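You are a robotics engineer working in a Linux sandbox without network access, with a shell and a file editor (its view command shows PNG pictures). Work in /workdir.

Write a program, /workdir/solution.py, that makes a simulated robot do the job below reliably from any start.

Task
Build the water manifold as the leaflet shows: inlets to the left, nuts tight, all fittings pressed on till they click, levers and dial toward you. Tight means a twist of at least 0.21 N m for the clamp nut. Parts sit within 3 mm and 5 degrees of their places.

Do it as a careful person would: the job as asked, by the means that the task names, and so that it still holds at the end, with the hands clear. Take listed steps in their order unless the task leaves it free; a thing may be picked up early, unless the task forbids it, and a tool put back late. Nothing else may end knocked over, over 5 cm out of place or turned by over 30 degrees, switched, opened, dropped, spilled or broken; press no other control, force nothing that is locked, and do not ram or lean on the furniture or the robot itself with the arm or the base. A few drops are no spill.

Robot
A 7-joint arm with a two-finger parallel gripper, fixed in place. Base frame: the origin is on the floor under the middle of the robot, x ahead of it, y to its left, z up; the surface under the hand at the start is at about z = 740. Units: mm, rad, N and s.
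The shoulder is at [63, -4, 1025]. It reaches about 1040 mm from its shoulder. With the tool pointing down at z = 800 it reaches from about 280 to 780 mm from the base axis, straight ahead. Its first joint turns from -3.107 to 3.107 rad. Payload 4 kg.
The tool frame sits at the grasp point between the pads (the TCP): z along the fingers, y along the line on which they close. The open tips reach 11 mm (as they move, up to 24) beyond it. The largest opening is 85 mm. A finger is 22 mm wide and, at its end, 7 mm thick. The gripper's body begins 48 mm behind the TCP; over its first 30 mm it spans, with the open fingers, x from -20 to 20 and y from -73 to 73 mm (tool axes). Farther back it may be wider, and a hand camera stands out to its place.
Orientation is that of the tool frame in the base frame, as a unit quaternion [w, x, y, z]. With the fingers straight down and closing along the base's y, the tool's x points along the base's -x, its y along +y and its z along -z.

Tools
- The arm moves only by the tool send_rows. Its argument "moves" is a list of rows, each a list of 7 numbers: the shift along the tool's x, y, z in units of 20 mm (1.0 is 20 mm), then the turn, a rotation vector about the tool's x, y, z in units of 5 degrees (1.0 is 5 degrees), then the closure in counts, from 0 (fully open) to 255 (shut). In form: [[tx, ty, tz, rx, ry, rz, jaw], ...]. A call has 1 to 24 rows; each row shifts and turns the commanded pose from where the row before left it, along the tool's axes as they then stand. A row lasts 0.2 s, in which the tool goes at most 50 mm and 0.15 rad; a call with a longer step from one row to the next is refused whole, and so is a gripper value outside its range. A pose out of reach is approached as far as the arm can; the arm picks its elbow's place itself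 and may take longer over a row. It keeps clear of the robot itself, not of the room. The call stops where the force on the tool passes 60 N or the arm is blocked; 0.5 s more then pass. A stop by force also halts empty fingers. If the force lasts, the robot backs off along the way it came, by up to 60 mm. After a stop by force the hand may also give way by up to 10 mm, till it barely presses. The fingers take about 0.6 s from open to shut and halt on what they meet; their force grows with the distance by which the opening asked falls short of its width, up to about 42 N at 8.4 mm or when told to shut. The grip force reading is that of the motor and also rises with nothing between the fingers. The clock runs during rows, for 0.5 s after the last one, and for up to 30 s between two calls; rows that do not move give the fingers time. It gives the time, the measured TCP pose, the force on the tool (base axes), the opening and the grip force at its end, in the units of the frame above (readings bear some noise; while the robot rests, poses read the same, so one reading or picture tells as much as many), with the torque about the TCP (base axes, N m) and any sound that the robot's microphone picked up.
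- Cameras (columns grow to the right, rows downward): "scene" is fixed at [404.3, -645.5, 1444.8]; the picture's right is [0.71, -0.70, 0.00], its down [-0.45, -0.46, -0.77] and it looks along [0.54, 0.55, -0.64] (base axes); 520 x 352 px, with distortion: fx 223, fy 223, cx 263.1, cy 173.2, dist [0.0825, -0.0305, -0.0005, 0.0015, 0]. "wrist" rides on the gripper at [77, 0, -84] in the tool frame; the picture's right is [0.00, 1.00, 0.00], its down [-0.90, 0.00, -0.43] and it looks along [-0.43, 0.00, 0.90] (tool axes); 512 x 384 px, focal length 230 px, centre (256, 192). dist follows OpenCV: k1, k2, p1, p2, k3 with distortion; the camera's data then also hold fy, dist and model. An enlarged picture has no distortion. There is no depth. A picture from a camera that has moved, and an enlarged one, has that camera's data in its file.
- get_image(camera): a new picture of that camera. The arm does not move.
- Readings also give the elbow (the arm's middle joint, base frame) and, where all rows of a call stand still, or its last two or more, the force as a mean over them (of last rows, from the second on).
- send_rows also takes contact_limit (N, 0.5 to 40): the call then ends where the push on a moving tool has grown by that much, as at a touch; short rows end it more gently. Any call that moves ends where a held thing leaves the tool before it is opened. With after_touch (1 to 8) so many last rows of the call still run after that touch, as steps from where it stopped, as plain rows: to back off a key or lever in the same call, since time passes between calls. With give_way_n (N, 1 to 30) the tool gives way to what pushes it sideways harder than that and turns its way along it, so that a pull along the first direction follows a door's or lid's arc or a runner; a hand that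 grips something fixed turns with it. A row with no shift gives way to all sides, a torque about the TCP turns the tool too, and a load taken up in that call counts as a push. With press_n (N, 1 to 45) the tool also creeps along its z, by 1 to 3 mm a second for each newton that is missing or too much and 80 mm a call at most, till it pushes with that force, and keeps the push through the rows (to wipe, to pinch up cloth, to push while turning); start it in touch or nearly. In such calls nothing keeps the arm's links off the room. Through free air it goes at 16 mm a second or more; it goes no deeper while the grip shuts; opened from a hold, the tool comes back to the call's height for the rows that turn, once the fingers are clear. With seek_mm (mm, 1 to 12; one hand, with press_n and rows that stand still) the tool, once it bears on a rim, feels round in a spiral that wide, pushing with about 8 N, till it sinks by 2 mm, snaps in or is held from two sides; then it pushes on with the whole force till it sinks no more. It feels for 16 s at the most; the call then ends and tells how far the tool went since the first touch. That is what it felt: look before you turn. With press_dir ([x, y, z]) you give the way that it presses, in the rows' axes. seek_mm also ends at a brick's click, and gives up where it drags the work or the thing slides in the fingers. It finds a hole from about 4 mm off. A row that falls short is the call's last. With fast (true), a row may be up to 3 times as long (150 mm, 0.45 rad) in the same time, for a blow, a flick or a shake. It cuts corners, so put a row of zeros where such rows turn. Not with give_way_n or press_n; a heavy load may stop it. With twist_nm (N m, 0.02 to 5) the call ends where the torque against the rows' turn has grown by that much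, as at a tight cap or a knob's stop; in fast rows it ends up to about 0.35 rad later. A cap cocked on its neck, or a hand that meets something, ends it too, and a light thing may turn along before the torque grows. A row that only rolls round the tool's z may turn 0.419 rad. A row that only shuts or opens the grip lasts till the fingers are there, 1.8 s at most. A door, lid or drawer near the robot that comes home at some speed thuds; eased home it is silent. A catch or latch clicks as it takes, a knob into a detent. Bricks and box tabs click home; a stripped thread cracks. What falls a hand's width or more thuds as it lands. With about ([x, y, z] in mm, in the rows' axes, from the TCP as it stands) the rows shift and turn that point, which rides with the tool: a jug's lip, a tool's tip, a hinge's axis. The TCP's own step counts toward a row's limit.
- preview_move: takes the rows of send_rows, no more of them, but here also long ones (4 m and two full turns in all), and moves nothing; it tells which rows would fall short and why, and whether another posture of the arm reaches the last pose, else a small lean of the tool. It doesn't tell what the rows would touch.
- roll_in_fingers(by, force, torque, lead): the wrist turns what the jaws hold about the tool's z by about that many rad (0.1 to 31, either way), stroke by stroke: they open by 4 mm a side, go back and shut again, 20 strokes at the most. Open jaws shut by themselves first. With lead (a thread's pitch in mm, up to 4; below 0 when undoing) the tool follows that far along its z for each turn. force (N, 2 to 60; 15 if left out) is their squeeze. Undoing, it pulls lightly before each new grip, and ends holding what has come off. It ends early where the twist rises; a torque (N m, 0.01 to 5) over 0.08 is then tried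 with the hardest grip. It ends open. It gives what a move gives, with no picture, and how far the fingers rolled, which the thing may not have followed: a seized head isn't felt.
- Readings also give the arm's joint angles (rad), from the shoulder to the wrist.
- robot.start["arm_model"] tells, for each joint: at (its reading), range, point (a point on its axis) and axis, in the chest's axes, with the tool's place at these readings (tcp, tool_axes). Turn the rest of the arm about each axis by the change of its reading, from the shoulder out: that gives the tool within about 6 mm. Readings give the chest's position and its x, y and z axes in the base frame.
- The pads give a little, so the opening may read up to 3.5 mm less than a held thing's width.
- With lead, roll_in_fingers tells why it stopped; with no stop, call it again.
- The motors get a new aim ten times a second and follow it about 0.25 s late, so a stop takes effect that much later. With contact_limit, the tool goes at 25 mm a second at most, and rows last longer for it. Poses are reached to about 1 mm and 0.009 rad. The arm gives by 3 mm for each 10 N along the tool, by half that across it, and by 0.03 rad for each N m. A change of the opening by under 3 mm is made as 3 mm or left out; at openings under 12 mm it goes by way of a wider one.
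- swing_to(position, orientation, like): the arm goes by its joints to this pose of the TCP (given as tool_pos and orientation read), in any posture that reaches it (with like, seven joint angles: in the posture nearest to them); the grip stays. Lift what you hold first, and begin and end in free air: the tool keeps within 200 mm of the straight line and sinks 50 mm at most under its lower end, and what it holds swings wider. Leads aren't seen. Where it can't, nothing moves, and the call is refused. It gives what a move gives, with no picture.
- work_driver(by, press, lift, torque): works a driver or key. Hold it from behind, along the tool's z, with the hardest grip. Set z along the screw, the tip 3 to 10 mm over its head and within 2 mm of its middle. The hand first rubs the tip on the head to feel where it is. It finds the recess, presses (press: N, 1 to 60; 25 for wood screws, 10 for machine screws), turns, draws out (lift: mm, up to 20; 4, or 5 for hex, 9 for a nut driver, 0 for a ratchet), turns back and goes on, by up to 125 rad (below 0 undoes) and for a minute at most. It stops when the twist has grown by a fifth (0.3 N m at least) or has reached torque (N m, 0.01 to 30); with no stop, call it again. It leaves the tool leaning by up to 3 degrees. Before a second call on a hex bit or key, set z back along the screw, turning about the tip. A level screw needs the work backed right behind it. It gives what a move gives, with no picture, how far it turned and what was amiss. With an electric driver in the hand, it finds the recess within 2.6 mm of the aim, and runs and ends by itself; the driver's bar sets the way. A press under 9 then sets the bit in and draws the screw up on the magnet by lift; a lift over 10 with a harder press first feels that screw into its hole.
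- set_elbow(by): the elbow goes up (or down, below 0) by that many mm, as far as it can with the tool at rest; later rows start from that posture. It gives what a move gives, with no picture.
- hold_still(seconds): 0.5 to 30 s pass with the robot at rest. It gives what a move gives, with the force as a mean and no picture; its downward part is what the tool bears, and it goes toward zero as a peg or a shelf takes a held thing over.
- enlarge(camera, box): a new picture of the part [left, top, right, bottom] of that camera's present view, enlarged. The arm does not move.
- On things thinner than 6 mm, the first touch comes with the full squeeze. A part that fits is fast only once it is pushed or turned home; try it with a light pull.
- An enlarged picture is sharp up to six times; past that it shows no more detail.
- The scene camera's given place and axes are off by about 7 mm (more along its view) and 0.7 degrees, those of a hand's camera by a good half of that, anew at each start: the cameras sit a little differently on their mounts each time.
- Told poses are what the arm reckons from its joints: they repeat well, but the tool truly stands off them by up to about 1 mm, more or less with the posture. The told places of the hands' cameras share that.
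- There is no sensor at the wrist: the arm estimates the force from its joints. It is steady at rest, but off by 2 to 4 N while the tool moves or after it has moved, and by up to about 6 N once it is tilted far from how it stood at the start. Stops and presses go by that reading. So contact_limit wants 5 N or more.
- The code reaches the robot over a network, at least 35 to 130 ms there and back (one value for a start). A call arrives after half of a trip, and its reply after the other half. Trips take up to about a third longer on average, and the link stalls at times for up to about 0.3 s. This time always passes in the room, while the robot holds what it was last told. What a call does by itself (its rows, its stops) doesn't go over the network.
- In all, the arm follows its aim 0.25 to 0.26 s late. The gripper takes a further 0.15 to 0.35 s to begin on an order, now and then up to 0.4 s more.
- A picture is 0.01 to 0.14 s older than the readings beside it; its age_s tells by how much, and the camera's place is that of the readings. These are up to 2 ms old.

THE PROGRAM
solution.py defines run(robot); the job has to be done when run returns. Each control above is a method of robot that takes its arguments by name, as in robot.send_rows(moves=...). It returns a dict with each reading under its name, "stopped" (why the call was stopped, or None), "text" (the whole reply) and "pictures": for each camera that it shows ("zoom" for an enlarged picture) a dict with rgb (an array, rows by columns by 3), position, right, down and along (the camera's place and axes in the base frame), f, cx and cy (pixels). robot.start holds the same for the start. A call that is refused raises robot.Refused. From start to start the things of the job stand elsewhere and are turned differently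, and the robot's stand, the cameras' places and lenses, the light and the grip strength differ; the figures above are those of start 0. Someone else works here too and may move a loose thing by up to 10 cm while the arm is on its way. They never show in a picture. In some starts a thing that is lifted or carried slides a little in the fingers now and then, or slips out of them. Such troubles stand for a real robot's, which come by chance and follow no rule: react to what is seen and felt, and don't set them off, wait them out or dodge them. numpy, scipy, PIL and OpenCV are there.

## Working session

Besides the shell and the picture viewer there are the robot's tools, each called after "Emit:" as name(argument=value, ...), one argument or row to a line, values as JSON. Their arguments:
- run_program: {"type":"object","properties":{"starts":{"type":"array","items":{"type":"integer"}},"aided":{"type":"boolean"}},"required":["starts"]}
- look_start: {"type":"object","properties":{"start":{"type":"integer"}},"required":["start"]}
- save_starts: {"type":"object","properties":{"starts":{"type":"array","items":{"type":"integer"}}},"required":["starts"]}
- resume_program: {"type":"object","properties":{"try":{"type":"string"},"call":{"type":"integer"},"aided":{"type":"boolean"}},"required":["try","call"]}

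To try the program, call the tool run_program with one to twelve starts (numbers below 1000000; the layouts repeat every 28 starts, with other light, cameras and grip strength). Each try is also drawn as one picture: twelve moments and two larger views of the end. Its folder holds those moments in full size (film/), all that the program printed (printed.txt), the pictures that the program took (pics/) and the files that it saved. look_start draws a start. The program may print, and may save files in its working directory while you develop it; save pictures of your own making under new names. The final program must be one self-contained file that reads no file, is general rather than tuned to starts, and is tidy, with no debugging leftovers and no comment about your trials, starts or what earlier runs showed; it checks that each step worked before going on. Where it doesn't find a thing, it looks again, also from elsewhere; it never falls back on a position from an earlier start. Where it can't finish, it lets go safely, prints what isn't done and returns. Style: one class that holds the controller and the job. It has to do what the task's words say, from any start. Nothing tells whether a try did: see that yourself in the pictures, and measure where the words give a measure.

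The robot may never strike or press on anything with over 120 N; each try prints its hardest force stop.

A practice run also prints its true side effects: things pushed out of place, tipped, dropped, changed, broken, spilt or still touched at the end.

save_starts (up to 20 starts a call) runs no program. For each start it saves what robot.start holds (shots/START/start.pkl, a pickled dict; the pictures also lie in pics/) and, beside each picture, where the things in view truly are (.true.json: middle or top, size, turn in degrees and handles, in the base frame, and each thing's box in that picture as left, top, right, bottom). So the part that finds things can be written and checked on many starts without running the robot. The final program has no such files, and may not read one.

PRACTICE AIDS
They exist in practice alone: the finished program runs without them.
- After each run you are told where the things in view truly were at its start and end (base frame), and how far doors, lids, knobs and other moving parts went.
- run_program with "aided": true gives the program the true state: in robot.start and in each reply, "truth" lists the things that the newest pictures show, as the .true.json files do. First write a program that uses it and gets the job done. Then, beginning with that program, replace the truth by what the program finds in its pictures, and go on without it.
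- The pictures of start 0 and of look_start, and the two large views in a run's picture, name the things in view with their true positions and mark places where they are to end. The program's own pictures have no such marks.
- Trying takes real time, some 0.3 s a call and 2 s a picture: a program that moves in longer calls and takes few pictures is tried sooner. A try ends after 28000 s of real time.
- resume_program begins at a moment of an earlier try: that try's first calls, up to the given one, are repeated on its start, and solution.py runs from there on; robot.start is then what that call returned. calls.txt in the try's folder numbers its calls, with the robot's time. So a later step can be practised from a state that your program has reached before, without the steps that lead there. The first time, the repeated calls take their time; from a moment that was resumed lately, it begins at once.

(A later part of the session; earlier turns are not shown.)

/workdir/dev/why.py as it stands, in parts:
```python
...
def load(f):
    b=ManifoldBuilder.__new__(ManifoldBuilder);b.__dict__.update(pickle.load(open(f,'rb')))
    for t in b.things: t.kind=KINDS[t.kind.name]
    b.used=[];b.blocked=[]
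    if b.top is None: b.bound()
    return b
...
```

```bash
cd /workdir; sed -n 720,960p dev/main.py; cat dev/devlog.py
```

```text
            raise InterruptedError
        start = self.pose
        for part in np.linspace(0, 1, int(np.linalg.norm(plan.pull) / 30) + 2)[1:]:
            self.touch(shift(*(part * plan.pull)) @ plan.hold.hand, limit=15, stride=5)
        drawn = self.pose[:3, 3] - start[:3, 3] - plan.pull
        self.place(plan.thing, shift(*drawn[:2]) @ plan.end)
        self.move(shift(*(-4 * unit(plan.pull) + 20 * Z)) @ self.pose, stride=12)
        self.move(self.pose @ shift(0, 0, 20 - HOVER))

    def aim(self, step, seat):
        """Measures the held part and what takes it in the same pictures. Gives the hand's pose with the part home."""
        base, thing = self.named(step.base)[0], self.held
        views = self.look_at(thing.kind, self.pose @ self.grasp, base.pose @ seat)
        self.measure_grasp(views[-1:])
        pose, found = self.fit(base.kind, base.pose, views, SEATED, (3, 1.5, 1), base,
                               shift(*apply(base.pose, seat[:3, 3])))
        LOG("aim", step.kind.name, (pose @ seat)[:3, 3], (pose @ seat - base.pose @ seat)[:3, 3], found)  #D
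        hand = (pose if found > 0.4 else base.pose) @ seat @ inverse(self.grasp)
        if hand[2, 2] > -0.98 or self.burden(hand, self.hold.width, round(self.hold.width + 8), thing) == np.inf:
            raise InterruptedError
        return hand

    def wiggle(self, reach):
        """Presses lightly and circles, so that what rests on a rim finds its way in."""
        angles = np.linspace(0, 4 * np.pi, 24)
        radii = reach * np.minimum(1, np.minimum(0.4 * angles, 2 * angles[::-1]))
        way = np.zeros((24, 7))
        way[:, [0, 1, 5]] = radii[:, None] * np.c_[np.cos(angles) / 20, np.sin(angles) / 20, np.sin(1.5 * angles) / 15]
        self.send(np.diff(way, axis=0) + self.jaw * np.eye(7)[6], press_n=9)

    def enter(self, step, seat):
        """Lowers the held part into or onto its seat till it meets resistance.

        Gives the hand's pose with the part home, and the force reading from before the touch."""
        hand = self.named(step.base)[0].pose @ seat @ inverse(self.grasp)
        self.travel(shift(0, 0, step.entry + 60) @ hand)
        fitting = step.base != "board"
        needed = 2.0 if fitting or step.kind.name == "nut" else step.entry - 3.0
        for dx, dy in ((0, 0), (0, 0), (-1, 0), (0, 1), (0, -1), (1, 0), (-1, 1), (1, -1), (-1, -1), (1, 1)):
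            self.move(shift(0, 0, step.entry + (55 if fitting else 12)) @ hand, stride=20, within=1.0)
            hand = self.aim(step, seat) @ shift(dx, dy)
            self.move(shift(0, 0, step.entry + 9) @ hand, stride=15, within=1.0)
            self.move(shift(0, 0, step.entry + 3) @ hand, stride=10, within=0.3)
            rest = self.force
            self.touch(shift(0, 0, -2.5) @ hand, limit=12 if fitting else 7, stride=2)
            for reach in () if fitting else (1.5, 2.5, 3.5):
                if self.pose[2, 3] > hand[2, 3] + step.entry - needed:
                    LOG("wiggle", reach, hand[2, 3] + step.entry - self.pose[2, 3], untwist(inverse(hand) @ self.pose))  #D
                    self.wiggle(reach)
            depth = hand[2, 3] + step.entry - self.pose[2, 3]
            LOG("enter", step.kind.name, (dx, dy), depth, step.entry, self.pose[:2, 3] - hand[:2, 3], self.force - rest)  #D
            if depth > needed:
                return hand, rest
            self.move(shift(0, 0, depth + 6) @ self.pose, stride=8)
        raise InterruptedError

    def press(self, hand, rest, pivot, loads):
        """Pushes a fitting on, ever harder, and rocks it about its socket, till it clicks."""
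        for most in loads:
            for _ in range(20):
                load = self.force - rest
                if self.clicked or load[2] > most:
                    break
                if self.pose[2, 3] < hand[2, 3] - 5:
                    return
                self.nudge((*(0.7 * (hand[:2, 3] - self.pose[:2, 3]) + 0.2 * load[:2]), -2.5))
            for axis, degrees in ((3, 2), (4, 2), (5, 4)):
                LOG("press", most, axis, self.pose[2, 3] - hand[2, 3], self.force - rest, self.clicked)  #D
                if self.clicked:
                    return
                sway = np.outer((1, 1, 0, -1, -1, -1, -1, 0, 1, 1, 0), np.eye(6)[axis] * degrees / 10)
                self.send(np.c_[sway, np.full(len(sway), self.jaw)], about=[0, 0, float(pivot)])

    def push_on(self, hand, rest):
        """Presses the held fitting home and lets it go."""
        thing, opening = self.held, round(self.hold.width + 8)
        home = hand @ self.grasp
        by_friction = thing.kind.name == "cap"
        self.press(hand, rest, self.grasp[2, 3] - 6, (24,) if by_friction else (26, 34, 42, 48))
        self.relax(rest)
        if not self.clicked and not by_friction:
            self.move(shift(0, 0, SOCKET_DEPTH + 30) @ hand, stride=4)
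            raise InterruptedError
        self.let_go(opening)
        if not self.clicked:
            height = thing.kind.form.corners[:, 2].max()
            hand = hand_at(apply(home, (0, 0, height + fingertip(0))), heading(hand[:3, 0]))
            self.set_jaw(0)
            self.move(shift(0, 0, SOCKET_DEPTH + 3) @ hand, within=0.5)
            rest = self.force
            self.touch(hand, stride=2)
            self.press(hand, rest, fingertip(0) + height - 6, (30, 40, 48))
            self.relax(rest)
            self.move(shift(0, 0, HOVER) @ hand)
        self.place(thing, home)

    def tighten(self, hand, rest):
        """Runs the held nut down its stud till it is tight."""
        self.relax(rest, keep=2)
        thing, self.held = self.held, None
        home, tight = hand @ self.grasp, False
        for _ in range(8):
            reply = self.call("roll_in_fingers", by=31, lead=THREAD_LEAD, torque=NUT_TORQUE)
            LOG("roll", self.pose[2, 3] - hand[2, 3], reply["stopped"], reply["fingers rolled"])  #D
            tight = "torque" in (reply["stopped"] or "")
            if tight:
                break
        self.jaw = float(np.clip(3 * (85 - self.opening), 0, 255))
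        self.place(thing, home)
        self.move(shift(0, 0, 25) @ self.pose, stride=12)
        self.move(shift(0, 0, HOVER - 25) @ self.pose)
        return tight

    def inspect(self, thing, step, seat):
        """Looks at a part that was put in. Gives its shift and turn from its seat, or None if it isn't there."""
        base = self.named(step.base)[0]
        views = self.look_at(thing.kind, thing.pose)
        seen, _ = self.fit(base.kind, base.pose, views, SEATED, (2, 1), base, shift(*apply(base.pose, seat[:3, 3])))
        spread = (2, 2, 2, 0.5, 0.5, 1, 0.01) if thing.kind.long else ON_SPIGOT
        turns = range(0, 60, 15) if thing.kind.name == "nut" else (0,)
        pose, found = max((self.fit(thing.kind, seen @ seat @ turn(Z, yaw), views[-1:], spread, skip=thing) for yaw in turns),
                          key=lambda fit: fit[1])
        error = inverse(seen @ seat) @ pose
        LOG("inspect", thing.kind.name, untwist(error), found)  #D
        if found < 0.4:
            return None
        self.place(thing, base.pose @ seat @ error)
        return untwist(error)

    def swivel(self, thing, by):
        """Turns a fitting on its spigot."""
        hold = next(self.holds(thing, thing.pose), None)
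        if hold is not None:
            self.set_jaw(hold.opening)
            self.travel(hold.hand @ shift(0, 0, -HOVER))
            self.move(hold.hand @ shift(0, 0, -45), within=0.6)
            self.touch(hold.hand @ shift(0, 0, -1), limit=8, stride=5)
            self.set_jaw(0)
            self.move(self.pose @ turn(Z, -by))
            self.set_jaw(hold.opening)
            self.move(self.pose @ shift(0, 0, -HOVER), stride=20)

    def put_in(self, step, seat):
        """Puts the held part in, makes it fast and checks that it sits as it should."""
        thing, self.clicked = self.held, False
        hand, rest = self.enter(step, seat)
        if step.base != "board":
            self.push_on(hand, rest)
            fast = self.clicked
        elif thing.kind.name == "nut":
            fast = self.tighten(hand, rest)
        else:
            self.relax(rest)
            self.let_go(round(self.hold.width + 8))
            fast = None
        thing.loose = not fast
        error = self.inspect(thing, step, seat)
        for _ in range(3):
            if fast and thing.kind.period == 360 and error is not None and abs(error[5]) > 2.2:
                self.swivel(thing, -error[5])
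                error = self.inspect(thing, step, seat)
        if fast is None and error is not None and np.abs(error[:3]).max() < 2.8 and np.abs(error[3:]).max() < 3:
            thing.loose = False
            self.place(thing, self.named(step.base)[0].pose @ seat @ twist(error * (1, 1, 0, 0, 0, 1)))
        return not thing.loose

    def advance(self, step):
        """Does the next thing toward a step. Tells whether the step is done."""
        for _ in range(6):
            self.seek(step.kind)
            plan = self.plan(step)
            hover = plan.hold.hand @ shift(0, 0, -HOVER)
            DEV.plan(self, plan)  #D
            if self.still and plan.thing.seen is self.plain and self.off(hover) < 15:
                break
            if self.off(hover) > 10:
                self.set_jaw(max(self.opening, plan.hold.opening))
                self.travel(hover)
            self.watch(plan.thing)
        else:
            raise InterruptedError
        if plan.seat is None and plan.spot is None:
            self.rake(plan)
            return False
        self.pick(plan.thing, plan.hold)
        DEV.drop(self)  #D
        if plan.seat is None:
            self.put_down(plan.spot)
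            return False
        return self.put_in(step, plan.seat)

    def back_away(self):
        """Gets the hand out from among the things after a move went wrong."""
        if self.pose[2, 3] < self.table + 150:
            way = shift(0, 0, 60) @ self.pose if self.held else self.pose @ shift(0, 0, -70)
            with suppress(InterruptedError):
                self.move(way, stride=15)

    def do_step(self, step):
        self.used, self.blocked = [], []
        for _ in range(20):
            try:
                if self.held:
                    self.put_aside()
                if self.advance(step):
                    return
            except (InterruptedError, self.robot.Refused):
                DEV.trouble()  #D
                self.back_away()
        raise RuntimeError(f"the {step.kind.name} would not go in")

    def withdraw(self):
        """Sets down what the hand still holds and takes the hand clear."""
        for _ in range(3):
            try:
                if self.held:
                    self.put_aside()
                return self.travel(turn(Z, 15) @ hand_at((480, 0, SURVEY_HEIGHT), 0, 25))
            except (InterruptedError, RuntimeError, self.robot.Refused):
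                self.back_away()

    def build(self):
        done = 0
        try:
            self.take_stock()
            for step in STEPS:
                DEV.step(self, done)  #D
                if DEV.stress and DEV.tolerant(self, step): continue  #D
                self.do_step(step)
                done += 1
        except (InterruptedError, RuntimeError, self.robot.Refused) as trouble:
            DEV.trouble()  #D
            print(f"Not finished: {str(trouble) or 'the arm was stopped'}. Still to be put in:",
                  ", ".join(step.kind.name for step in STEPS[done:]))
        self.withdraw()


def run(robot):
    ManifoldBuilder(robot).build()
    DEV.end()  #D
import os,time,pickle,traceback,sys
cv2.setNumThreads(1)
def _fmt(x):
    if isinstance(x,(float,np.floating)): return '%.2f'%x
    if isinstance(x,np.ndarray): return '['+' '.join('%.1f'%v for v in x.ravel())+']'
    if isinstance(x,(list,tuple)): return '('+' '.join(_fmt(v) for v in x)+')'
    return str(x)
def LOG(*a):
    with open('log.txt','a') as f: f.write('#%d %ds p%d '%(DEV.n,DEV.t,DEV.pics)+' '.join(_fmt(x) for x in a)+'\n')
class DEV:
    n=0;t=0;pics=0;t0=time.time();fits=0;charts=0;troubles=0;stop_at=99;draw=True
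    known=('t','tool_pos','orientation','force','ft_torque','opening','finger_force','joint angles','elbow','chest position','chest axes','mean force','fingers rolled','strokes')
    def call(s,control,args,reply):
        DEV.n+=1;DEV.t=reply.get('t',DEV.t)
        r={k:v for k,v in reply.items() if k!='pictures'}
        r['pictures']={k:{**p,'rgb':cv2.imencode('.png',p['rgb'])[1]} for k,p in (reply.get('pictures') or {}).items() if control in('get_image','enlarge')}
        if r['pictures']: DEV.pics+=1
        if DEV.n==1: pickle.dump(s.robot.start,open('rec.pkl','wb'))
        with open('rec.pkl','ab') as f: pickle.dump((control,args,r),f)
        heard=[l for l in reply.get('text','').splitlines() if l.startswith('heard')]
        if heard or (reply.get('stopped') and 'contact_limit' not in args and control!='roll_in_fingers'): LOG('  >',control,reply['stopped'],heard,s.force)
    def fit(s,kind,pose,views,values,found):
        if not DEV.draw: return
        v=views[-1];line=outline(kind.form,inverse(v.pose)@pose,v,s.hiders(v,kind.form,pose,None) if 0 else ())
        im=v.rgb.copy()
        for p in line.pixels: cv2.circle(im,tuple(np.round(p*16).astype(int)),8,(0,255,0),-1,cv2.LINE_8,4)
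        cv2.putText(im,'%s %.2f #%d'%(kind.name,found,DEV.n),(4,14),0,.5,(255,255,0))
        os.makedirs('fits',exist_ok=True);DEV.fits+=1
        cv2.imwrite('fits/%04d_%03d_%s_%02d.jpg'%(DEV.n,DEV.fits,kind.name.replace(' ',''),found*100),im[...,::-1])
    def chart(s,ch):
        t=ch.tones;im=np.clip(150*np.exp(t[...,:1])*(1+np.dstack([1.5*t[...,1]-t[...,2],-1.5*t[...,1]-t[...,2],2*t[...,2]])),0,255).astype('u1').copy()
        cv2.drawContours(im,cv2.findContours((~ch.free&(ch.source>=0)).astype('u1'),0,1)[0],-1,(0,255,0),1)
        DEV.charts+=1;cv2.imwrite('chart%d.jpg'%DEV.charts,im[...,::-1])
    def plan(s,p):
        h=p.hold.hand;LOG('plan',p.thing.kind.name,p.thing.middle,'mount' if p.seat is not None else 'rake' if p.spot is None else ('to',p.spot[:3,3],'up' if upright(p.spot) else 'lying'),'yaw %d lean %d'%(heading(h[:3,1])+90,np.degrees(np.arccos(min(1,-h[2,2])))),'w',p.hold.opening,'q',s.joints[[2,4,5,6]])
    stress=0;rng=None;dropped=0
    def drop(s):
        if DEV.rng is None: DEV.rng=np.random.default_rng(int(abs(s.named('board')[0].pose[1,3])*100))
        r=DEV.rng;t=s.held
        if DEV.dropped>=1 or r.random()>DEV.stress*(.35 if 'valve' in t.kind.name else 1): return
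        DEV.dropped+=1;B=s.named('board')[0].pose;over=r.random()<.4 and 'bar' not in t.kind.name
        for _ in range(30):
            p=apply(B,(r.uniform(-80,80),r.uniform(-170,170),0)) if over else t.middle+np.r_[r.uniform(-60,60,2),0]
            if s.inset(p)<70 and not over: continue
            for h in (50,80,110,140,170):
                g=shift(*(np.r_[p[:2],s.table+h]-apply(s.pose@s.grasp,t.kind.form.middle)))@s.pose@turn(Y if not t.kind.long else X,r.uniform(-35,35))
                if joints_for(s.arm,g) is not None and s.room_at(g)>10: break
            else: continue
            s.travel(g);s.held=None;s.place(t,s.pose@s.grasp);s.set_jaw(min(85,s.hold.width+25));s.call('hold_still',seconds=1);s.lose(t);LOG('FORCED',t.kind.name,'board' if over else 'table',t.middle)
            raise InterruptedError
    def tolerant(s,step):
        DEV.dropped=0
        try: s.do_step(step)
        except RuntimeError:
            DEV.trouble()
            if 'bar' in step.kind.name: raise
        return True
    def trouble():
        DEV.troubles+=1;LOG('TROUBLE',repr(sys.exc_info()[1])[:200],[(f.name,f.lineno) for f in traceback.extract_tb(sys.exc_info()[2])][-4:])
    def step(s,i):
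        LOG('== step',i,STEPS[i].kind.name,'cpu',time.process_time())
        pickle.dump({**{k:v for k,v in s.__dict__.items() if k not in('robot','plain')},'things':[Record(**{**t.__dict__,'seen':None}) for t in s.things]},open('state%d.pkl'%i,'wb'))
        if i>=DEV.stop_at: raise RuntimeError('dev stop')
    def end():
        LOG('end');print('troubles',DEV.troubles,'calls',DEV.n,'t',int(DEV.t),'cpu',int(time.process_time()),'wall',int(time.time()-DEV.t0))
```

```bash
cd /workdir; cat dev/arm.py dev/parts.py
```

```text
# ---------------------------------------------------------------- the arm

def pose_of(position, orientation):
    pose = shift(*position)
    pose[:3, :3] = Rotation.from_quat(np.roll(orientation, -1)).as_matrix()
    return pose


def hand_at(point, yaw, lean=0.0):
    """The tool pointing down, camera toward yaw, its fingers leaning toward the camera's side."""
    return shift(*point) @ turn(Z, yaw) @ turn(X, 180) @ turn(Y, lean)


def fingertip(opening):
    """How far the fingertips stand beyond the TCP."""
    return np.sqrt(57.5 ** 2 - (opening / 2 - 5.5) ** 2) - 33


def arm_of(start):
    model = start["arm_model"]
    chest = shift(*start["chest position"])
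    chest[:3, :3] = np.array(start["chest axes"]).T
    arm = Record(at=np.array(model["at"]), points=apply(chest, model["point"]),
                 axes=unit(np.array(model["axis"]) @ chest[:3, :3].T),
                 tool=pose_of(start["tool_pos"], start["orientation"]))
    arm.upper, arm.fore = (np.linalg.norm(arm.points[i + 2] - arm.points[i]) for i in (1, 3))
    arm.wrist = apply(inverse(arm.tool), arm.points[5])
    return arm


def forward(arm, joints):
    """The tool's pose, and a point and the axis of each joint."""
    moved, points, axes = np.eye(4), [], []
    for point, axis, angle in zip(arm.points, arm.axes, np.degrees(joints - arm.at)):
        points.append(apply(moved, point))
        axes.append(moved[:3, :3] @ axis)
        moved = moved @ turn(axis, angle)
        moved[:3, 3] = points[-1] - moved[:3, :3] @ point
    return moved @ arm.tool, np.array(points), np.array(axes)


def slack(joints):
    """How far a posture is from the nearest end of the joints' working ranges, in rad."""
    return min(np.min(joints - (-3.0, -2.2, -1, 0.15, -2.2, 0.05, -3.0)),
               np.min((3.0, 2.2, 1, 2.53, 2.2, 2.04, 3.0) - joints))


def joints_for(arm, pose):
    """The elbow-up posture for a pose of the tool, or None where it is out of reach."""
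    wrist = apply(pose, arm.wrist)
    aim = wrist - (*arm.points[0, :2], arm.points[1, 2])
    if np.linalg.norm(aim) > arm.upper + arm.fore - 5:
        return None
    for _ in range(3):
        bend = np.arccos(np.clip((aim @ aim - arm.upper ** 2 - arm.fore ** 2) / (2 * arm.upper * arm.fore), -1, 1))
        pitch = np.arctan2(np.hypot(*aim[:2]), aim[2]) - np.arctan2(arm.fore * np.sin(bend),
                                                                   arm.upper + arm.fore * np.cos(bend))
        joints = np.array([np.arctan2(aim[1], aim[0]), pitch, 0, bend, 0, 0, 0])
        straight, points, axes = forward(arm, joints)
        aim = aim + wrist - points[5]
    basis = np.array([np.cross(axes[5], axes[4]), axes[5], axes[4]])
    m = basis @ pose[:3, :3] @ straight[:3, :3].T @ basis.T
    joints[4:] = (np.arctan2(m[1, 2], m[0, 2]), np.arccos(np.clip(m[2, 2], -1, 1)),
                  np.arctan2(m[2, 1], -m[2, 0]) * np.sign(axes[4] @ axes[6]))
    return joints if slack(joints) > 0 else None


# ---------------------------------------------------------------- the things of the job

PITCH = 44.0            # between the spigots of a bar
SPIGOT_TOP = 45.0       # over the underside of a bar
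SOCKET_DEPTH = 16.0     # of a fitting that has clicked home
BOARD_HALF = (75, 180)
BOARD_TOP = 10.0        # this and the next four: over the table
SADDLE_FLOOR = 23.8
POST_TOP = 45.5
STRAP_SEAT = 49.8
STUD_TOP = 75.0
UPRIGHT = np.eye(4)


def board_solids():
    solids = [block("wood", (-75, 75), (-180, 180), (0, BOARD_TOP))]
    for side in (1, -1):
        at, wide = shift(0, 150 * side), (-10, 10)
        upright = at @ turn(X, 90)
        middle = [(-26, 23.3), (26, 23.3), (26, 42), (24, POST_TOP), (-24, POST_TOP), (-26, 42)]
        solids += [block("black", (-70, 70), wide, (BOARD_TOP, 23.3), at), prism("black", middle, *wide, at=upright),
                   rod("steel", 4, POST_TOP, STUD_TOP, at=at)]
        for end in (1, -1):
            post = np.array([(54, 23.3), (70, 23.3), (70, POST_TOP), (56, POST_TOP), (54, 42)]) * (end, 1)
            solids += [prism("black", post, *wide, at=upright),
                       rod("steel", 2.8, POST_TOP, 58.5, at=at @ shift(62 * end), sides=16),
                       rod("steel", 3.6, BOARD_TOP, 10.8, at=shift(66 * end, 171 * side), sides=16)]
    return solids


def spigot_at(index):
    """The top of a bar's spigot, counted from the inlet."""
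    return shift(0, (2.5 - index) * PITCH, SPIGOT_TOP)


def bar_solids(colour):
    inlet = shift(0, 0, 13) @ turn(X, -90)
    solids = [block(colour, (-12.5, 12.5), (-168, 168), (0, 25.6)), rod("brass", 11.4, 168, 176, at=inlet, sides=6),
              rod("brass", 8.7, 176, 194, at=inlet)]
    solids += [block(colour, (-16, 16), (133.3 * end, 138.5 * end), (0.5, 25.5)) for end in (1, -1)]
    for at in map(spigot_at, range(6)):
        solids += [rod("red" if colour == "red" else "copper", 7.3, -19.4, -1, at=at), rod("copper", 7.3, -1, 0, 0.87, at),
                   rod("black", 5.5, 0, 0.1, at=at)]
    return solids


def valve_solids(colour):
    return [rod(colour, 12.5, 0, 15.8), rod("brass", 12.5, 15.8, 18.8), rod(colour, 12.5, 18.8, 35.7),
            rod(colour, 12.5, 35.7, 38, 0.83), rod(colour, 5, 38, 41), rod("brass", 6.4, 41, 53),
            rod("brass", 6.4, 53, 58, 0.85), rod("brass", 4.2, 11, 18.8, at=shift(0, 0, 29) @ turn(Y, -90)),
            block(colour, (-24.6, -18.8), (-4.3, 4.3), (17.7, 40.1))]


def gauge_solids():
    dial = shift(0, 0, 47) @ turn(Y, -90)
    return [rod("black", 12.4, 0, 21), rod("brass", 6, 21, 28, sides=6), rod("black", 20, -8.7, 8.7, at=dial),
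            rod("white", 17, 8.7, 8.75, at=dial)]


def strap_solids():
    holes = [rod("hole", radius, 10, 10.05, at=shift(x)) for x, radius in ((0, 4.7), (62, 3.6), (-62, 3.6))]
    return [block("steel", (-72, 72), (-11, 11), (0, 10))] + holes


def nut_solids():
    section = [turn(Z, 60 * k)[:2, :2] @ (14.3, side) for k in range(6) for side in (-6, 6)]
    return [prism("black", section, 0, 18)]


def cap_solids():
    return [rod("white", 12.5, 0, 23.7), rod("white", 12.5, 23.7, 26, 0.84), rod("hole", 7.5, -0.05, 0)]


def leaflet_solids():
    return [block("paper", (0, 3), (-210, 210), (0, 297), at=turn(Y, 24))]


def cloud_of(form, spacing):
    """Points that cover a shape: its edges, and its faces as seen from the six sides."""
    lengths = np.linalg.norm(form.ends[:, 1] - form.ends[:, 0], axis=1)
    points = [np.linspace(*ends, int(length / spacing) + 2) for ends, length in zip(form.ends, lengths)]
    low, high = form.corners.min(0), form.corners.max(0)
    for axis in range(3):
        lines = [np.arange(low[k], high[k], spacing) if k != axis else [form.middle[k]] for k in range(3)]
        sheet = np.stack(np.meshgrid(*lines), -1).reshape(-1, 3)
        for eye in form.middle + 1e4 * np.outer((1, -1), np.eye(3)[axis]):
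            hit, depth = cast(form, eye, sheet - eye)
            points.append(eye + (sheet - eye)[hit >= 0] * depth[hit >= 0, None])
    points = np.vstack(points)
    return points[np.unique(np.round(points / (0.7 * spacing)), axis=0, return_index=True)[1]]


def pinch(centre, axis, width, depths, around=False, final=False, cost=0.0):
    """A place for the pads. They close along the axis, or anywhere around it. depths: how far the tips go past the
    centre, at least and at most. A final pinch is one by which the thing can be put in."""
    return Record(centre=centre, axis=axis, width=width, depths=depths, around=around, final=final, cost=cost)


def lying(height, middle, pitch, roll):
    """A fitting on its side, its top toward x."""
    return shift(0, 0, height) @ turn(Y, pitch) @ turn(Z, roll) @ shift(0, 0, -middle)


def kind_of(name, solids, keys, pinches=(), usual=(UPRIGHT,), upset=(), period=360, count=1, spacing=3.0, berth=0.0):
    """keys weigh the paints that give a thing away; usual and upset are the ways in which it rests as laid out and
    after a fall; berth is the extra room that the hand leaves it."""
    form = shape(solids)
    return Record(name=name, form=form, keys=keys, pinches=pinches, usual=usual, rests=[*usual, *upset], period=period,
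                  count=count, cloud=cloud_of(form, spacing), berth=berth, long=form.radius > 60)


def bar_kind(colour):
    pinches = [pinch((0, y, 13), X, 25.5, (-3, depth), final=True, cost=abs(y) / 8 + (4 - depth) / 6)
               for y in (0, 25, -25) for depth in (4, -1)]
    pinches += [pinch((0, y, 39.5), Y, 14.6, (2, 6), cost=5) for y in (PITCH / 2, -PITCH / 2)]
    return kind_of(f"{colour} bar", bar_solids(colour), {colour: 0.55, "brass": 0.15}, pinches,
                   upset=[lying(16, 13, 90, roll) for roll in (0, 180)])


def valve_kind(colour, count):
    pinches = [pinch((0, 0, 50), Z, 13, (10.5, 10.5), around=True, final=True),
               pinch((0, 0, 52.5), Z, 13, (4, 7), around=True), pinch((0, 0, 50), Z, 13, (1, 2), around=True, cost=2),
               pinch((0, 0, 4), Z, 25, (4, 9), around=True, cost=1), pinch((0, 0, 4), Z, 25, (1, 1), around=True, cost=4),
               pinch((0, 0, 29), Z, 58, (2, 9), cost=-1), pinch((0, 0, 29), Z, 58, (-2, -1), cost=3)]
    usual = [lying(12.5, 29, 90, roll) for roll in (108.5, -108.5)]
    return kind_of(f"{colour} valve", valve_solids(colour), {colour: 0.5, "brass": 0.2}, pinches, usual, [UPRIGHT],
                   count=count)


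KINDS = {kind.name: kind for kind in (
    kind_of("board", board_solids(), dict(wood=0.55, black=0.2), period=180, spacing=4.0),
    bar_kind("red"),
    bar_kind("blue"),
    kind_of("leaflet", leaflet_solids(), {}, spacing=12.0, berth=12.0),
    valve_kind("red", 4),
    valve_kind("blue", 5),
    kind_of("gauge", gauge_solids(), dict(black=0.55, brass=0.1), usual=[lying(11.3, 33.5, 94.4, 180)],
            upset=[lying(11.3, 33.5, 94.4, 0), UPRIGHT], pinches=[
        pinch((0, 0, 40), X, 17.4, (17.5, 17.5), final=True), pinch((0, 0, 47), X, 40, (-2, 6), around=True),
        pinch((0, 0, 10), Z, 24.8, (2, 5), around=True, cost=2), pinch((0, 0, 33.5), Z, 67, (-2, 8), cost=2)]),
    kind_of("nut", nut_solids(), dict(black=0.55), period=60, count=2, upset=[lying(15.5, 9, 90, 0)], pinches=[
        pinch((0, 0, 9), Z, 31, (-3, 3), around=True, final=True), pinch((0, 0, 12), Z, 31, (0, 1), around=True, cost=1)]),
    kind_of("cap", cap_solids(), dict(white=0.4), period=10, count=2,
            upset=[lying(12.5, 13, 90, 0), lying(13, 13, 180, 0)], pinches=[
        pinch((0, 0, 13), Z, 25, (1, 5), around=True, final=True)]),
    kind_of("strap", strap_solids(), dict(hole=0.35), period=180, count=2, pinches=[
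        pinch((x, 0, 5), Y, 22, (-7, 3.5), final=True, cost=abs(x) / 10) for x in (0, 20, -20)]),
)}


def step_of(name, base, seat, entry):
    """One part of the build: its seat on the thing that takes it, and how far above the seat the two first meet."""
    return Record(kind=KINDS[name], base=base, seat=seat, entry=entry)


def fittings(name, bar, spigots):
    return [step_of(name, bar, spigot_at(index) @ shift(0, 0, -SOCKET_DEPTH), SOCKET_DEPTH) for index in spigots]


# The leaflet's steps. On the board x points away from the robot and y to its left.
STEPS = [step_of("red bar", "board", shift(40, 0, SADDLE_FLOOR), POST_TOP - SADDLE_FLOOR),
         step_of("blue bar", "board", shift(-40, 0, SADDLE_FLOOR), POST_TOP - SADDLE_FLOOR),
         *(step_of("strap", "board", shift(0, y, STRAP_SEAT), STUD_TOP - STRAP_SEAT) for y in (150, -150)),
         *(step_of("nut", "board", shift(0, y, STRAP_SEAT + 10), STUD_TOP - STRAP_SEAT - 10) for y in (150, -150)),
         *fittings("red valve", "red bar", (0, 1, 3, 4)),
         *fittings("cap", "red bar", (2, 5)),
         *fittings("blue valve", "blue bar", (0, 1, 2, 4, 5)),
         *fittings("gauge", "blue bar", (3,))]


@lru_cache(maxsize=None)
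def hand_form(inner, opening):
    """The room that the hand takes as it comes along its z, with what the pads sweep from the opening down to inner."""
    tip, half, rear = fingertip(opening), opening / 2, -200
    swing = heading((half - 4.9, tip + 32.3)) - heading((37.6, 43.3))
    out, up = (30.6, -83.4) + turn(Z, swing)[:2, :2] @ (31.5, -3.8)
    link = [(half + 2, tip - 6), (half + 7, tip - 6), (half + 30, tip - 46), (half + 32.5, tip - 51), (out + 5, up + 5),
            (out + 7, up), (out + 7, rear), (half + 2, rear)]
    link = np.array(link)[ConvexHull(link).vertices]
    solids = [rod("black", 47, -330, -92, sides=8), block("black", (-62, -20), (-21, 21), (rear, -85)),
              block("black", (20, 104), (-16, 16), (rear, -77)), block("black", (40, 80), (-46, 46), (rear, -138)),
              block("black", (-20, 20), (-half - 20, half + 20), (-92, -48))]
    for side in (1, -1):
        solids += [block("black", (-11, 11), (side * inner / 2, side * (half + 7.3)), (tip - 38, fingertip(inner))),
                   prism("black", link * (side, 1), -13, 13, at=turn(Z, 90) @ turn(X, 90)),
                   block("black", (-20, 20), (side * (half + 2), side * (half + 16)), (-48, tip - 38))]
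    return shape(solids)


def upright(pose):
    return pose[2, 2] > 0.95


def holds_of(kind, pose, lowest, final):
    """The ways in which the hand could take a thing from above, with the fingertips no lower than a height."""
    for grip in kind.pinches:
        if final and not (grip.final and upright(pose)):
            continue
        centre, axis = apply(pose, grip.centre), pose[:3, :3] @ grip.axis
        if grip.around and abs(axis[2]) > 0.9:
            yaws = [(heading(pose[:3, 1]) + 90 + a, 0.5 * abs(np.sin(np.radians(a)))) for a in range(0, 360, 15)]
        elif grip.around or abs(axis[2]) < 0.2:
            yaws = [(heading(axis) + a + (0 if grip.around else 90), 0.0) for a in (0, 180)]
        else:
            continue
        for lean in (0,) if final else (0, 15, -15, 25, -25, 35, -35, 45, 55):
            room = (centre[2] - lowest - 11 * abs(np.sin(np.radians(lean)))) / np.cos(np.radians(lean))
            if room >= grip.depths[0]:
                onward = shift(0, 0, min(room, grip.depths[1]) - fingertip(grip.width))
                for yaw, askew in yaws:
                    hand = hand_at(centre, yaw, lean) @ onward
                    for spare, cost in ((15, 0.0), (7, 1.0)):
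                        yield Record(hand=hand, width=grip.width, opening=min(round(grip.width + spare), 85),
                                     centre=grip.centre, cost=grip.cost + askew + cost)
```

```bash
cd /workdir; cat dev/why.py dev/t3.py dev/sum.sh; for s in 23 24; do echo "--- $s"; head -12 runs/028_start$s/log.txt | cut -c1-220; done; python3 - <<'E'
import pickle
for s in (20,21,22,23,24,25):
    f=open(f'/workdir/runs/028_start{s}/rec.pkl','rb');st=pickle.load(f);print(s,st['tool_pos'],st['orientation'],st['joint angles'])
E
```

```text
import pickle,time,os,sys,collections
exec(open('/workdir/solution.py').read());os.chdir('/tmp');DEV.draw=False
def load(f):
    b=ManifoldBuilder.__new__(ManifoldBuilder);b.__dict__.update(pickle.load(open(f,'rb')))
    for t in b.things: t.kind=KINDS[t.kind.name]
    b.used=[];b.blocked=[]
    if b.top is None: b.bound()
    return b
def why(b,hand,w,o,t):
    hover=hand@shift(0,0,-HOVER);f=hand_form(w,o);c=apply(hand,f.corners)
    for n,p in (('ik',hand),('ikhover',hover),('iklift',shift(0,0,25)@hand)):
        if joints_for(b.arm,p) is None: return n
    if c[f.corners[:,2]<-40,2].min()-b.table<12: return 'body'
    if np.max(c[:,:2]@b.room[:,:2].T+b.room[:,2])>115: return 'outside'
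    for n,p,m in (('gap',hand,2),('gaphover',hover,12)):
        for x in b.things:
            if x is not t and b.gap(f,p,[y for y in b.things if y is not x])<m: return n+':'+x.kind.name
    return 'ok%.0f'%b.burden(hand,w,o,t)
def reasons(b,t,purpose):
    C=collections.Counter()
    for h in holds_of(t.kind,t.pose,b.table+1.5,purpose=='mount'):
        if purpose=='stand' and (-h.hand[:3,2]@t.pose[:3,2]<np.cos(np.radians(67)) or abs(h.hand[:3,1]@t.pose[:3,2])>.15): continue
        C['self' if distance(hand_form(h.width+3,h.opening),apply(inverse(h.hand),t.cloud)).min()<=.2 else why(b,h.hand,h.width,h.opening,t)]+=1
    return dict(C)
def cases(f):
    with open(f,'rb') as h:
        while True:
            try: tag,n,st,k=pickle.load(h)
            except EOFError: return
            b=ManifoldBuilder.__new__(ManifoldBuilder);b.__dict__.update(st)
            for t in b.things: t.kind=KINDS[t.kind];b.place(t,t.pose)
            for v in k['views']: v.rgb=cv2.imdecode(v.rgb,1);v.clear=cv2.imdecode(v.clear,0);v.tones=tones_of(v.rgb,v.grey)
            yield tag,n,b,k
def recs(f):
    with open(f,'rb') as h:
        while True:
            try: yield pickle.load(h)
            except EOFError: return
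import pickle,time,os,sys
exec(open('/workdir/dev/why.py').read())
def dry(f):
    b=ManifoldBuilder.__new__(ManifoldBuilder);b.__dict__.update(pickle.load(open(f,'rb')))
    for t in b.things: t.kind=KINDS[t.kind.name]
    B=b.named('board')[0]
    if B.pose[0,0]<0: b.place(B,B.pose@turn(Z,180))
    b.bound();b.used=[];b.blocked=[];b.joints=np.zeros(7);b.pose=turn(Z,15)@hand_at((570,0,1110),0,25);n=[0];b.joints=joints_for(b.arm,b.pose)
    H=[]
    def move(*p,**k):
        b.pose=p[-1];n[0]+=len(p);q=joints_for(b.arm,b.pose);b.joints=q if q is not None else np.zeros(7)
        if b.held and not upright(b.held.pose): H.append(max(apply(x@b.grasp,b.held.kind.form.middle)[2] for x in p)-b.table)
    b.move=move;out=[];t0=time.process_time();worst=0
    for st in STEPS:
        o=''
        try:
            for it in range(5):
                t=time.process_time();p=b.plan(st);worst=max(worst,time.process_time()-t);b.opening=40
                b.travel(p.hold.hand@shift(0,0,-HOVER));th=p.thing;was=upright(th.pose)
                if p.seat is None and p.spot is None: o+='R';b.place(th,p.end);continue
                b.held,b.hold,b.grasp,b.opening=th,p.hold,inverse(p.hold.hand)@th.pose,p.hold.width
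                L=shift(0,0,25)@p.hold.hand;move(L);H.pop() if b.held and not upright(b.held.pose) else 0
                goal=p.spot if p.seat is None else b.named(st.base)[0].pose@p.seat
                b.travel(shift(0,0,42 if p.seat is None else 80)@b.setting(goal,b.grasp,b.hold));b.place(th,goal);b.held=None;move(goal@inverse(b.grasp)@shift(0,0,-HOVER))
                if p.seat is not None: th.loose=False;o+='m';break
                o+='x' if th.kind is not st.kind else 's' if upright(goal) and not was else 'F' if p.hold.width==58 else 'f'
        except (RuntimeError,InterruptedError) as e: o+='!'+repr(e)[:22];b.held=None
        out.append(o)
        if o[-1]!='m':
            pickle.dump({k:v for k,v in b.__dict__.items() if k!='move'},open('/tmp/fail_%s.pkl'%f.split('/')[-2],'wb'))
            for t in b.named(st.kind.name):
                if t.loose: print('  ',t.kind.name,t.middle.round(),round(heading(t.pose[:3,2 if not upright(t.pose) else 0])),[reasons(b,t,q) for q in ('mount','fetch')])
            break
    print(f.split('/')[-2],' '.join(out),'cpu %.0f worst %.1f rows %d'%(time.process_time()-t0,worst,n[0]),np.percentile(H or [0],(10,50,90,100)).round())
for f in sys.argv[1:]: dry(f)
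#!/bin/bash
# sum.sh RUNNO : troubles of each start in short
for d in /workdir/runs/$1_start*; do echo "== ${d##*_} $(grep -c ' pick ' $d/log.txt) picks, $(grep -c wiggle $d/log.txt) wiggles, $(grep -c ' enter ' $d/log.txt) enters, last $(grep '== step' $d/log.txt | tail -1 | cut -d' ' -f6-8)"
grep 'TROUB\|DROP\|LOST\|NOPATH' $d/log.txt | grep -v 'TROUB.*(call ' | sed -E 's/ [0-9]+s p[0-9]+//; s/TROUBLE InterruptedError\(\) .*\((\w+ [0-9]+)\)\)/T \1/; s/\.[0-9]([] ])/\1/g' | cut -c1-90 | head -${2:-10} | tr '\n' ';'; echo; done
--- 23
#1 1s p0   > send_rows stopped in row 3: the arm was blocked (arm near the robot's body); the commanded pose is now the measured one () [-0.4 0.9 2.1]
#1 1s p0 TROUBLE InterruptedError() ((build 1656) (take_stock 1093) (rise 895) (move 808))
#3 10s p0 end
--- 24
#25 33s p15 find board ((1.14 0) (0.78 0) (0.74 0))
#25 33s p15 find red bar ((1.29 0) (1.08 0) (0.88 0))
#25 33s p15 find blue bar ((1.15 0) (0.88 0) (0.75 0))
#25 33s p15 find leaflet ((1.44 0) (1.44 0) (1.43 0))
#30 52s p17 NOPATH -3.24 [390.6 328.8 870.0]
#30 52s p17 TROUBLE InterruptedError() ((take_stock 1101) (calibrate 1067) (travel 883) (path 875))
#30 52s p17 NOPATH -3.24 [463.6 124.2 1110.0]
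#33 61s p17 end
20 [137.3, 438.7, 1035.6] [0.0, 0.0, 1.0, -0.001] [1.393, 0.34, 0.0, 1.475, 0.0, 1.326, 1.747]
21 [-13.1, 375.8, 1100.7] [0.0, 0.0, 1.0, 0.0] [1.663, 0.171, -0.117, 1.496, 0.021, 1.477, 1.36]
22 [69.9, 454.2, 1057.3] [0.0, 0.0, 1.0, 0.001] [1.543, 0.349, -0.003, 1.393, 0.002, 1.4, 1.593]
23 [55.3, 372.3, 1078.9] [0.0, 0.0, 1.0, 0.0] [1.576, 0.148, -0.003, 1.59, 0.0, 1.403, 1.56]
24 [523.9, 143.7, 1082.4] [0.0, 0.0, 1.0, 0.0] [-0.127, 0.524, -0.777, 1.185, 0.36, 1.566, 2.562]
25 [163.1, 415.6, 1039.7] [-0.001, -0.001, 1.0, 0.001] [1.33, 0.297, 0.009, 1.524, -0.003, 1.318, 1.822]
```

```bash
cd /workdir; grep -n -B12 -m3 NOPATH runs/028_start21/log.txt | cut -c1-200; python3 - <<'E'
import pickle,glob
for f in sorted(glob.glob('/workdir/shots/*/start.pkl'),key=lambda p:int(p.split('/')[-2])):
    st=pickle.load(open(f,'rb'));print(f.split('/')[-2],st['tool_pos'],st['orientation'],st['joint angles'])
E
```

```text
138-#396 811s p77 plan nut [640.0 320.0 748.6] mount yaw -30 lean 0 w 46 q [0.4 -0.0 1.2 -1.4]
139-#399 814s p79 plan nut [638.5 320.5 748.6] mount yaw -30 lean 0 w 46 q [0.2 -0.1 1.4 -1.0]
140-#406 823s p79 pick nut 32.00 [0.5 -0.3 -0.6 -0.1 0.1 0.1]
141-#411 830s p81 grasp nut [-0.8 0.3 -0.3 -0.0 0.0 0.0] 0.87
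142-#411 830s p81 aim nut [290.6 430.5 799.4] [-0.1 -1.0 0.0] 0.93
143-#417 838s p81 enter nut (0 0) 7.39 15.20 [-0.7 0.2] [-0.9 0.6 0.3]
144-#418 902s p81 roll 5.91 None 15.88
145-#419 962s p81 roll 4.91 None 12.57
146-#420 1020s p81 roll 4.61 the twist at the wrist rose to the torque asked for 9.23
147-#424 1023s p83 inspect nut [-0.1 -0.0 1.7 0.1 -0.0 35.2] 0.96
148-#424 1023s p83 == step 0 red bar cpu 232.64
149-#424 1023s p83 plan nut [139.2 756.9 748.6] (to [180.0 500.0 739.6] up) yaw 48 lean 14 w 46 q [0.7 -0.4 1.1 -2.7]
150:#424 1023s p83 NOPATH 3 [118.6 733.4 865.1]
151-#424 1023s p83 TROUBLE InterruptedError() ((do_step 1636) (advance 1609) (travel 883) (path 875))
152-#424 1023s p83 plan nut [139.2 756.9 748.6] (to [180.0 500.0 739.6] up) yaw 63 lean 14 w 46 q [0.7 -0.4 1.1 -2.7]
153:#424 1023s p83 NOPATH 3 [125.4 728.9 865.1]
154-#424 1023s p83 TROUBLE InterruptedError() ((do_step 1636) (advance 1609) (travel 883) (path 875))
155-#424 1023s p83 plan nut [139.2 756.9 748.6] (to [180.0 500.0 739.6] up) yaw 48 lean 25 w 46 q [0.7 -0.4 1.1 -2.7]
156:#424 1023s p83 NOPATH 3 [105.6 718.5 857.9]
0 [367.3, 277.0, 1081.4] [0.0, 0.0, 1.0, 0.0] [0.609, 0.251, -0.161, 1.456, 0.04, 1.436, 2.37]
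1 [447.6, -105.9, 1112.2] [0.0, -0.001, 1.0, 0.0] [-0.033, 0.208, 0.307, 1.415, -0.063, 1.525, -2.805]
2 [323.0, 327.3, 1092.3] [0.0, 0.0, 1.0, 0.001] [0.831, 0.26, -0.082, 1.408, 0.021, 1.473, 2.229]
3 [413.4, 317.6, 1030.0] [0.0, -0.001, 1.0, 0.0] [0.634, 0.421, -0.148, 1.381, 0.063, 1.346, 2.36]
4 [55.8, 477.3, 1009.0] [0.0, 0.002, 1.0, 0.0] [1.576, 0.431, 0.0, 1.426, 0.0, 1.285, 1.562]
5 [475.5, 266.5, 1086.8] [0.0, 0.0, 1.0, 0.0] [0.391, 0.461, -0.307, 1.15, 0.136, 1.548, 2.47]
6 [178.2, 378.6, 1046.7] [0.0, 0.0, 1.0, 0.0] [1.262, 0.222, -0.003, 1.604, 0.002, 1.316, 1.876]
7 [301.7, 347.2, 1017.1] [0.0, 0.0, 1.0, 0.0] [0.927, 0.302, -0.044, 1.592, 0.014, 1.246, 2.169]
8 [385.1, 193.7, 1081.0] [0.0, 0.0, 1.0, 0.001] [-0.021, 0.222, -0.696, 1.55, 0.143, 1.421, 2.457]
9 [543.8, 4.9, 1012.6] [0.001, 0.001, 1.0, 0.0] [-0.51, 0.6, -0.913, 1.374, 0.471, 1.393, 2.742]
10 [172.1, 412.9, 1008.3] [0.0, 0.0, 1.0, 0.0] [1.306, 0.319, 0.003, 1.597, -0.002, 1.225, 1.84]
11 [435.0, -148.3, 1099.1] [0.0, 0.0, 1.0, 0.0] [-0.023, 0.22, 0.464, 1.454, -0.098, 1.489, -2.658]
12 [409.0, -209.1, 1098.7] [-0.001, 0.0, 1.0, 0.0] [-0.183, 0.232, 0.473, 1.443, -0.105, 1.492, -2.487]
13 [277.7, 366.7, 1049.3] [0.0, 0.001, 1.0, 0.001] [1.0, 0.29, -0.044, 1.504, 0.012, 1.347, 2.098]
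14 [526.3, -134.4, 1030.6] [0.0, 0.0, 1.0, 0.0] [0.141, 0.485, 0.696, 1.365, -0.309, 1.401, -2.592]
15 [317.1, 307.8, 1067.5] [0.0, -0.001, 1.0, 0.0] [0.867, 0.22, -0.003, 1.538, 0.0, 1.382, 2.271]
16 [306.3, 343.3, 1053.5] [0.0, 0.0, 1.0, 0.0] [0.934, 0.278, -0.016, 1.508, 0.005, 1.356, 2.192]
17 [453.2, -118.1, 1114.5] [0.0, -0.001, 1.0, 0.0] [0.119, 0.243, 0.555, 1.388, -0.127, 1.548, -2.714]
18 [338.3, 316.1, 1099.2] [0.0, 0.001, 1.0, 0.0] [0.881, 0.257, 0.049, 1.386, -0.012, 1.497, 2.307]
19 [463.9, -47.6, 1073.0] [0.001, 0.001, 1.0, 0.0] [2.112, -0.735, 1.435, 1.534, 0.735, 1.686, 2.522]
20 [137.3, 438.7, 1035.6] [0.0, 0.0, 1.0, -0.001] [1.393, 0.34, 0.0, 1.475, 0.0, 1.326, 1.747]
21 [-13.1, 375.8, 1100.7] [0.0, 0.0, 1.0, 0.0] [1.663, 0.171, -0.117, 1.496, 0.021, 1.477, 1.36]
22 [69.9, 454.2, 1057.3] [0.0, 0.0, 1.0, 0.001] [1.543, 0.349, -0.003, 1.393, 0.002, 1.4, 1.593]
23 [55.3, 372.3, 1078.9] [0.0, 0.0, 1.0, 0.0] [1.576, 0.148, -0.003, 1.59, 0.0, 1.403, 1.56]
24 [523.9, 143.7, 1082.4] [0.0, 0.0, 1.0, 0.0] [-0.127, 0.524, -0.777, 1.185, 0.36, 1.566, 2.562]
25 [163.1, 415.6, 1039.7] [-0.001, -0.001, 1.0, 0.001] [1.33, 0.297, 0.009, 1.524, -0.003, 1.318, 1.822]
26 [459.7, 10.7, 1061.4] [0.001, 0.0, 1.0, 0.0] [-0.822, 0.745, -1.66, 1.529, 0.745, 1.66, 2.356]
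27 [456.6, -129.6, 1102.1] [0.0, 0.0, 1.0, 0.0] [0.079, 0.26, 0.539, 1.405, -0.133, 1.511, -2.688]
```

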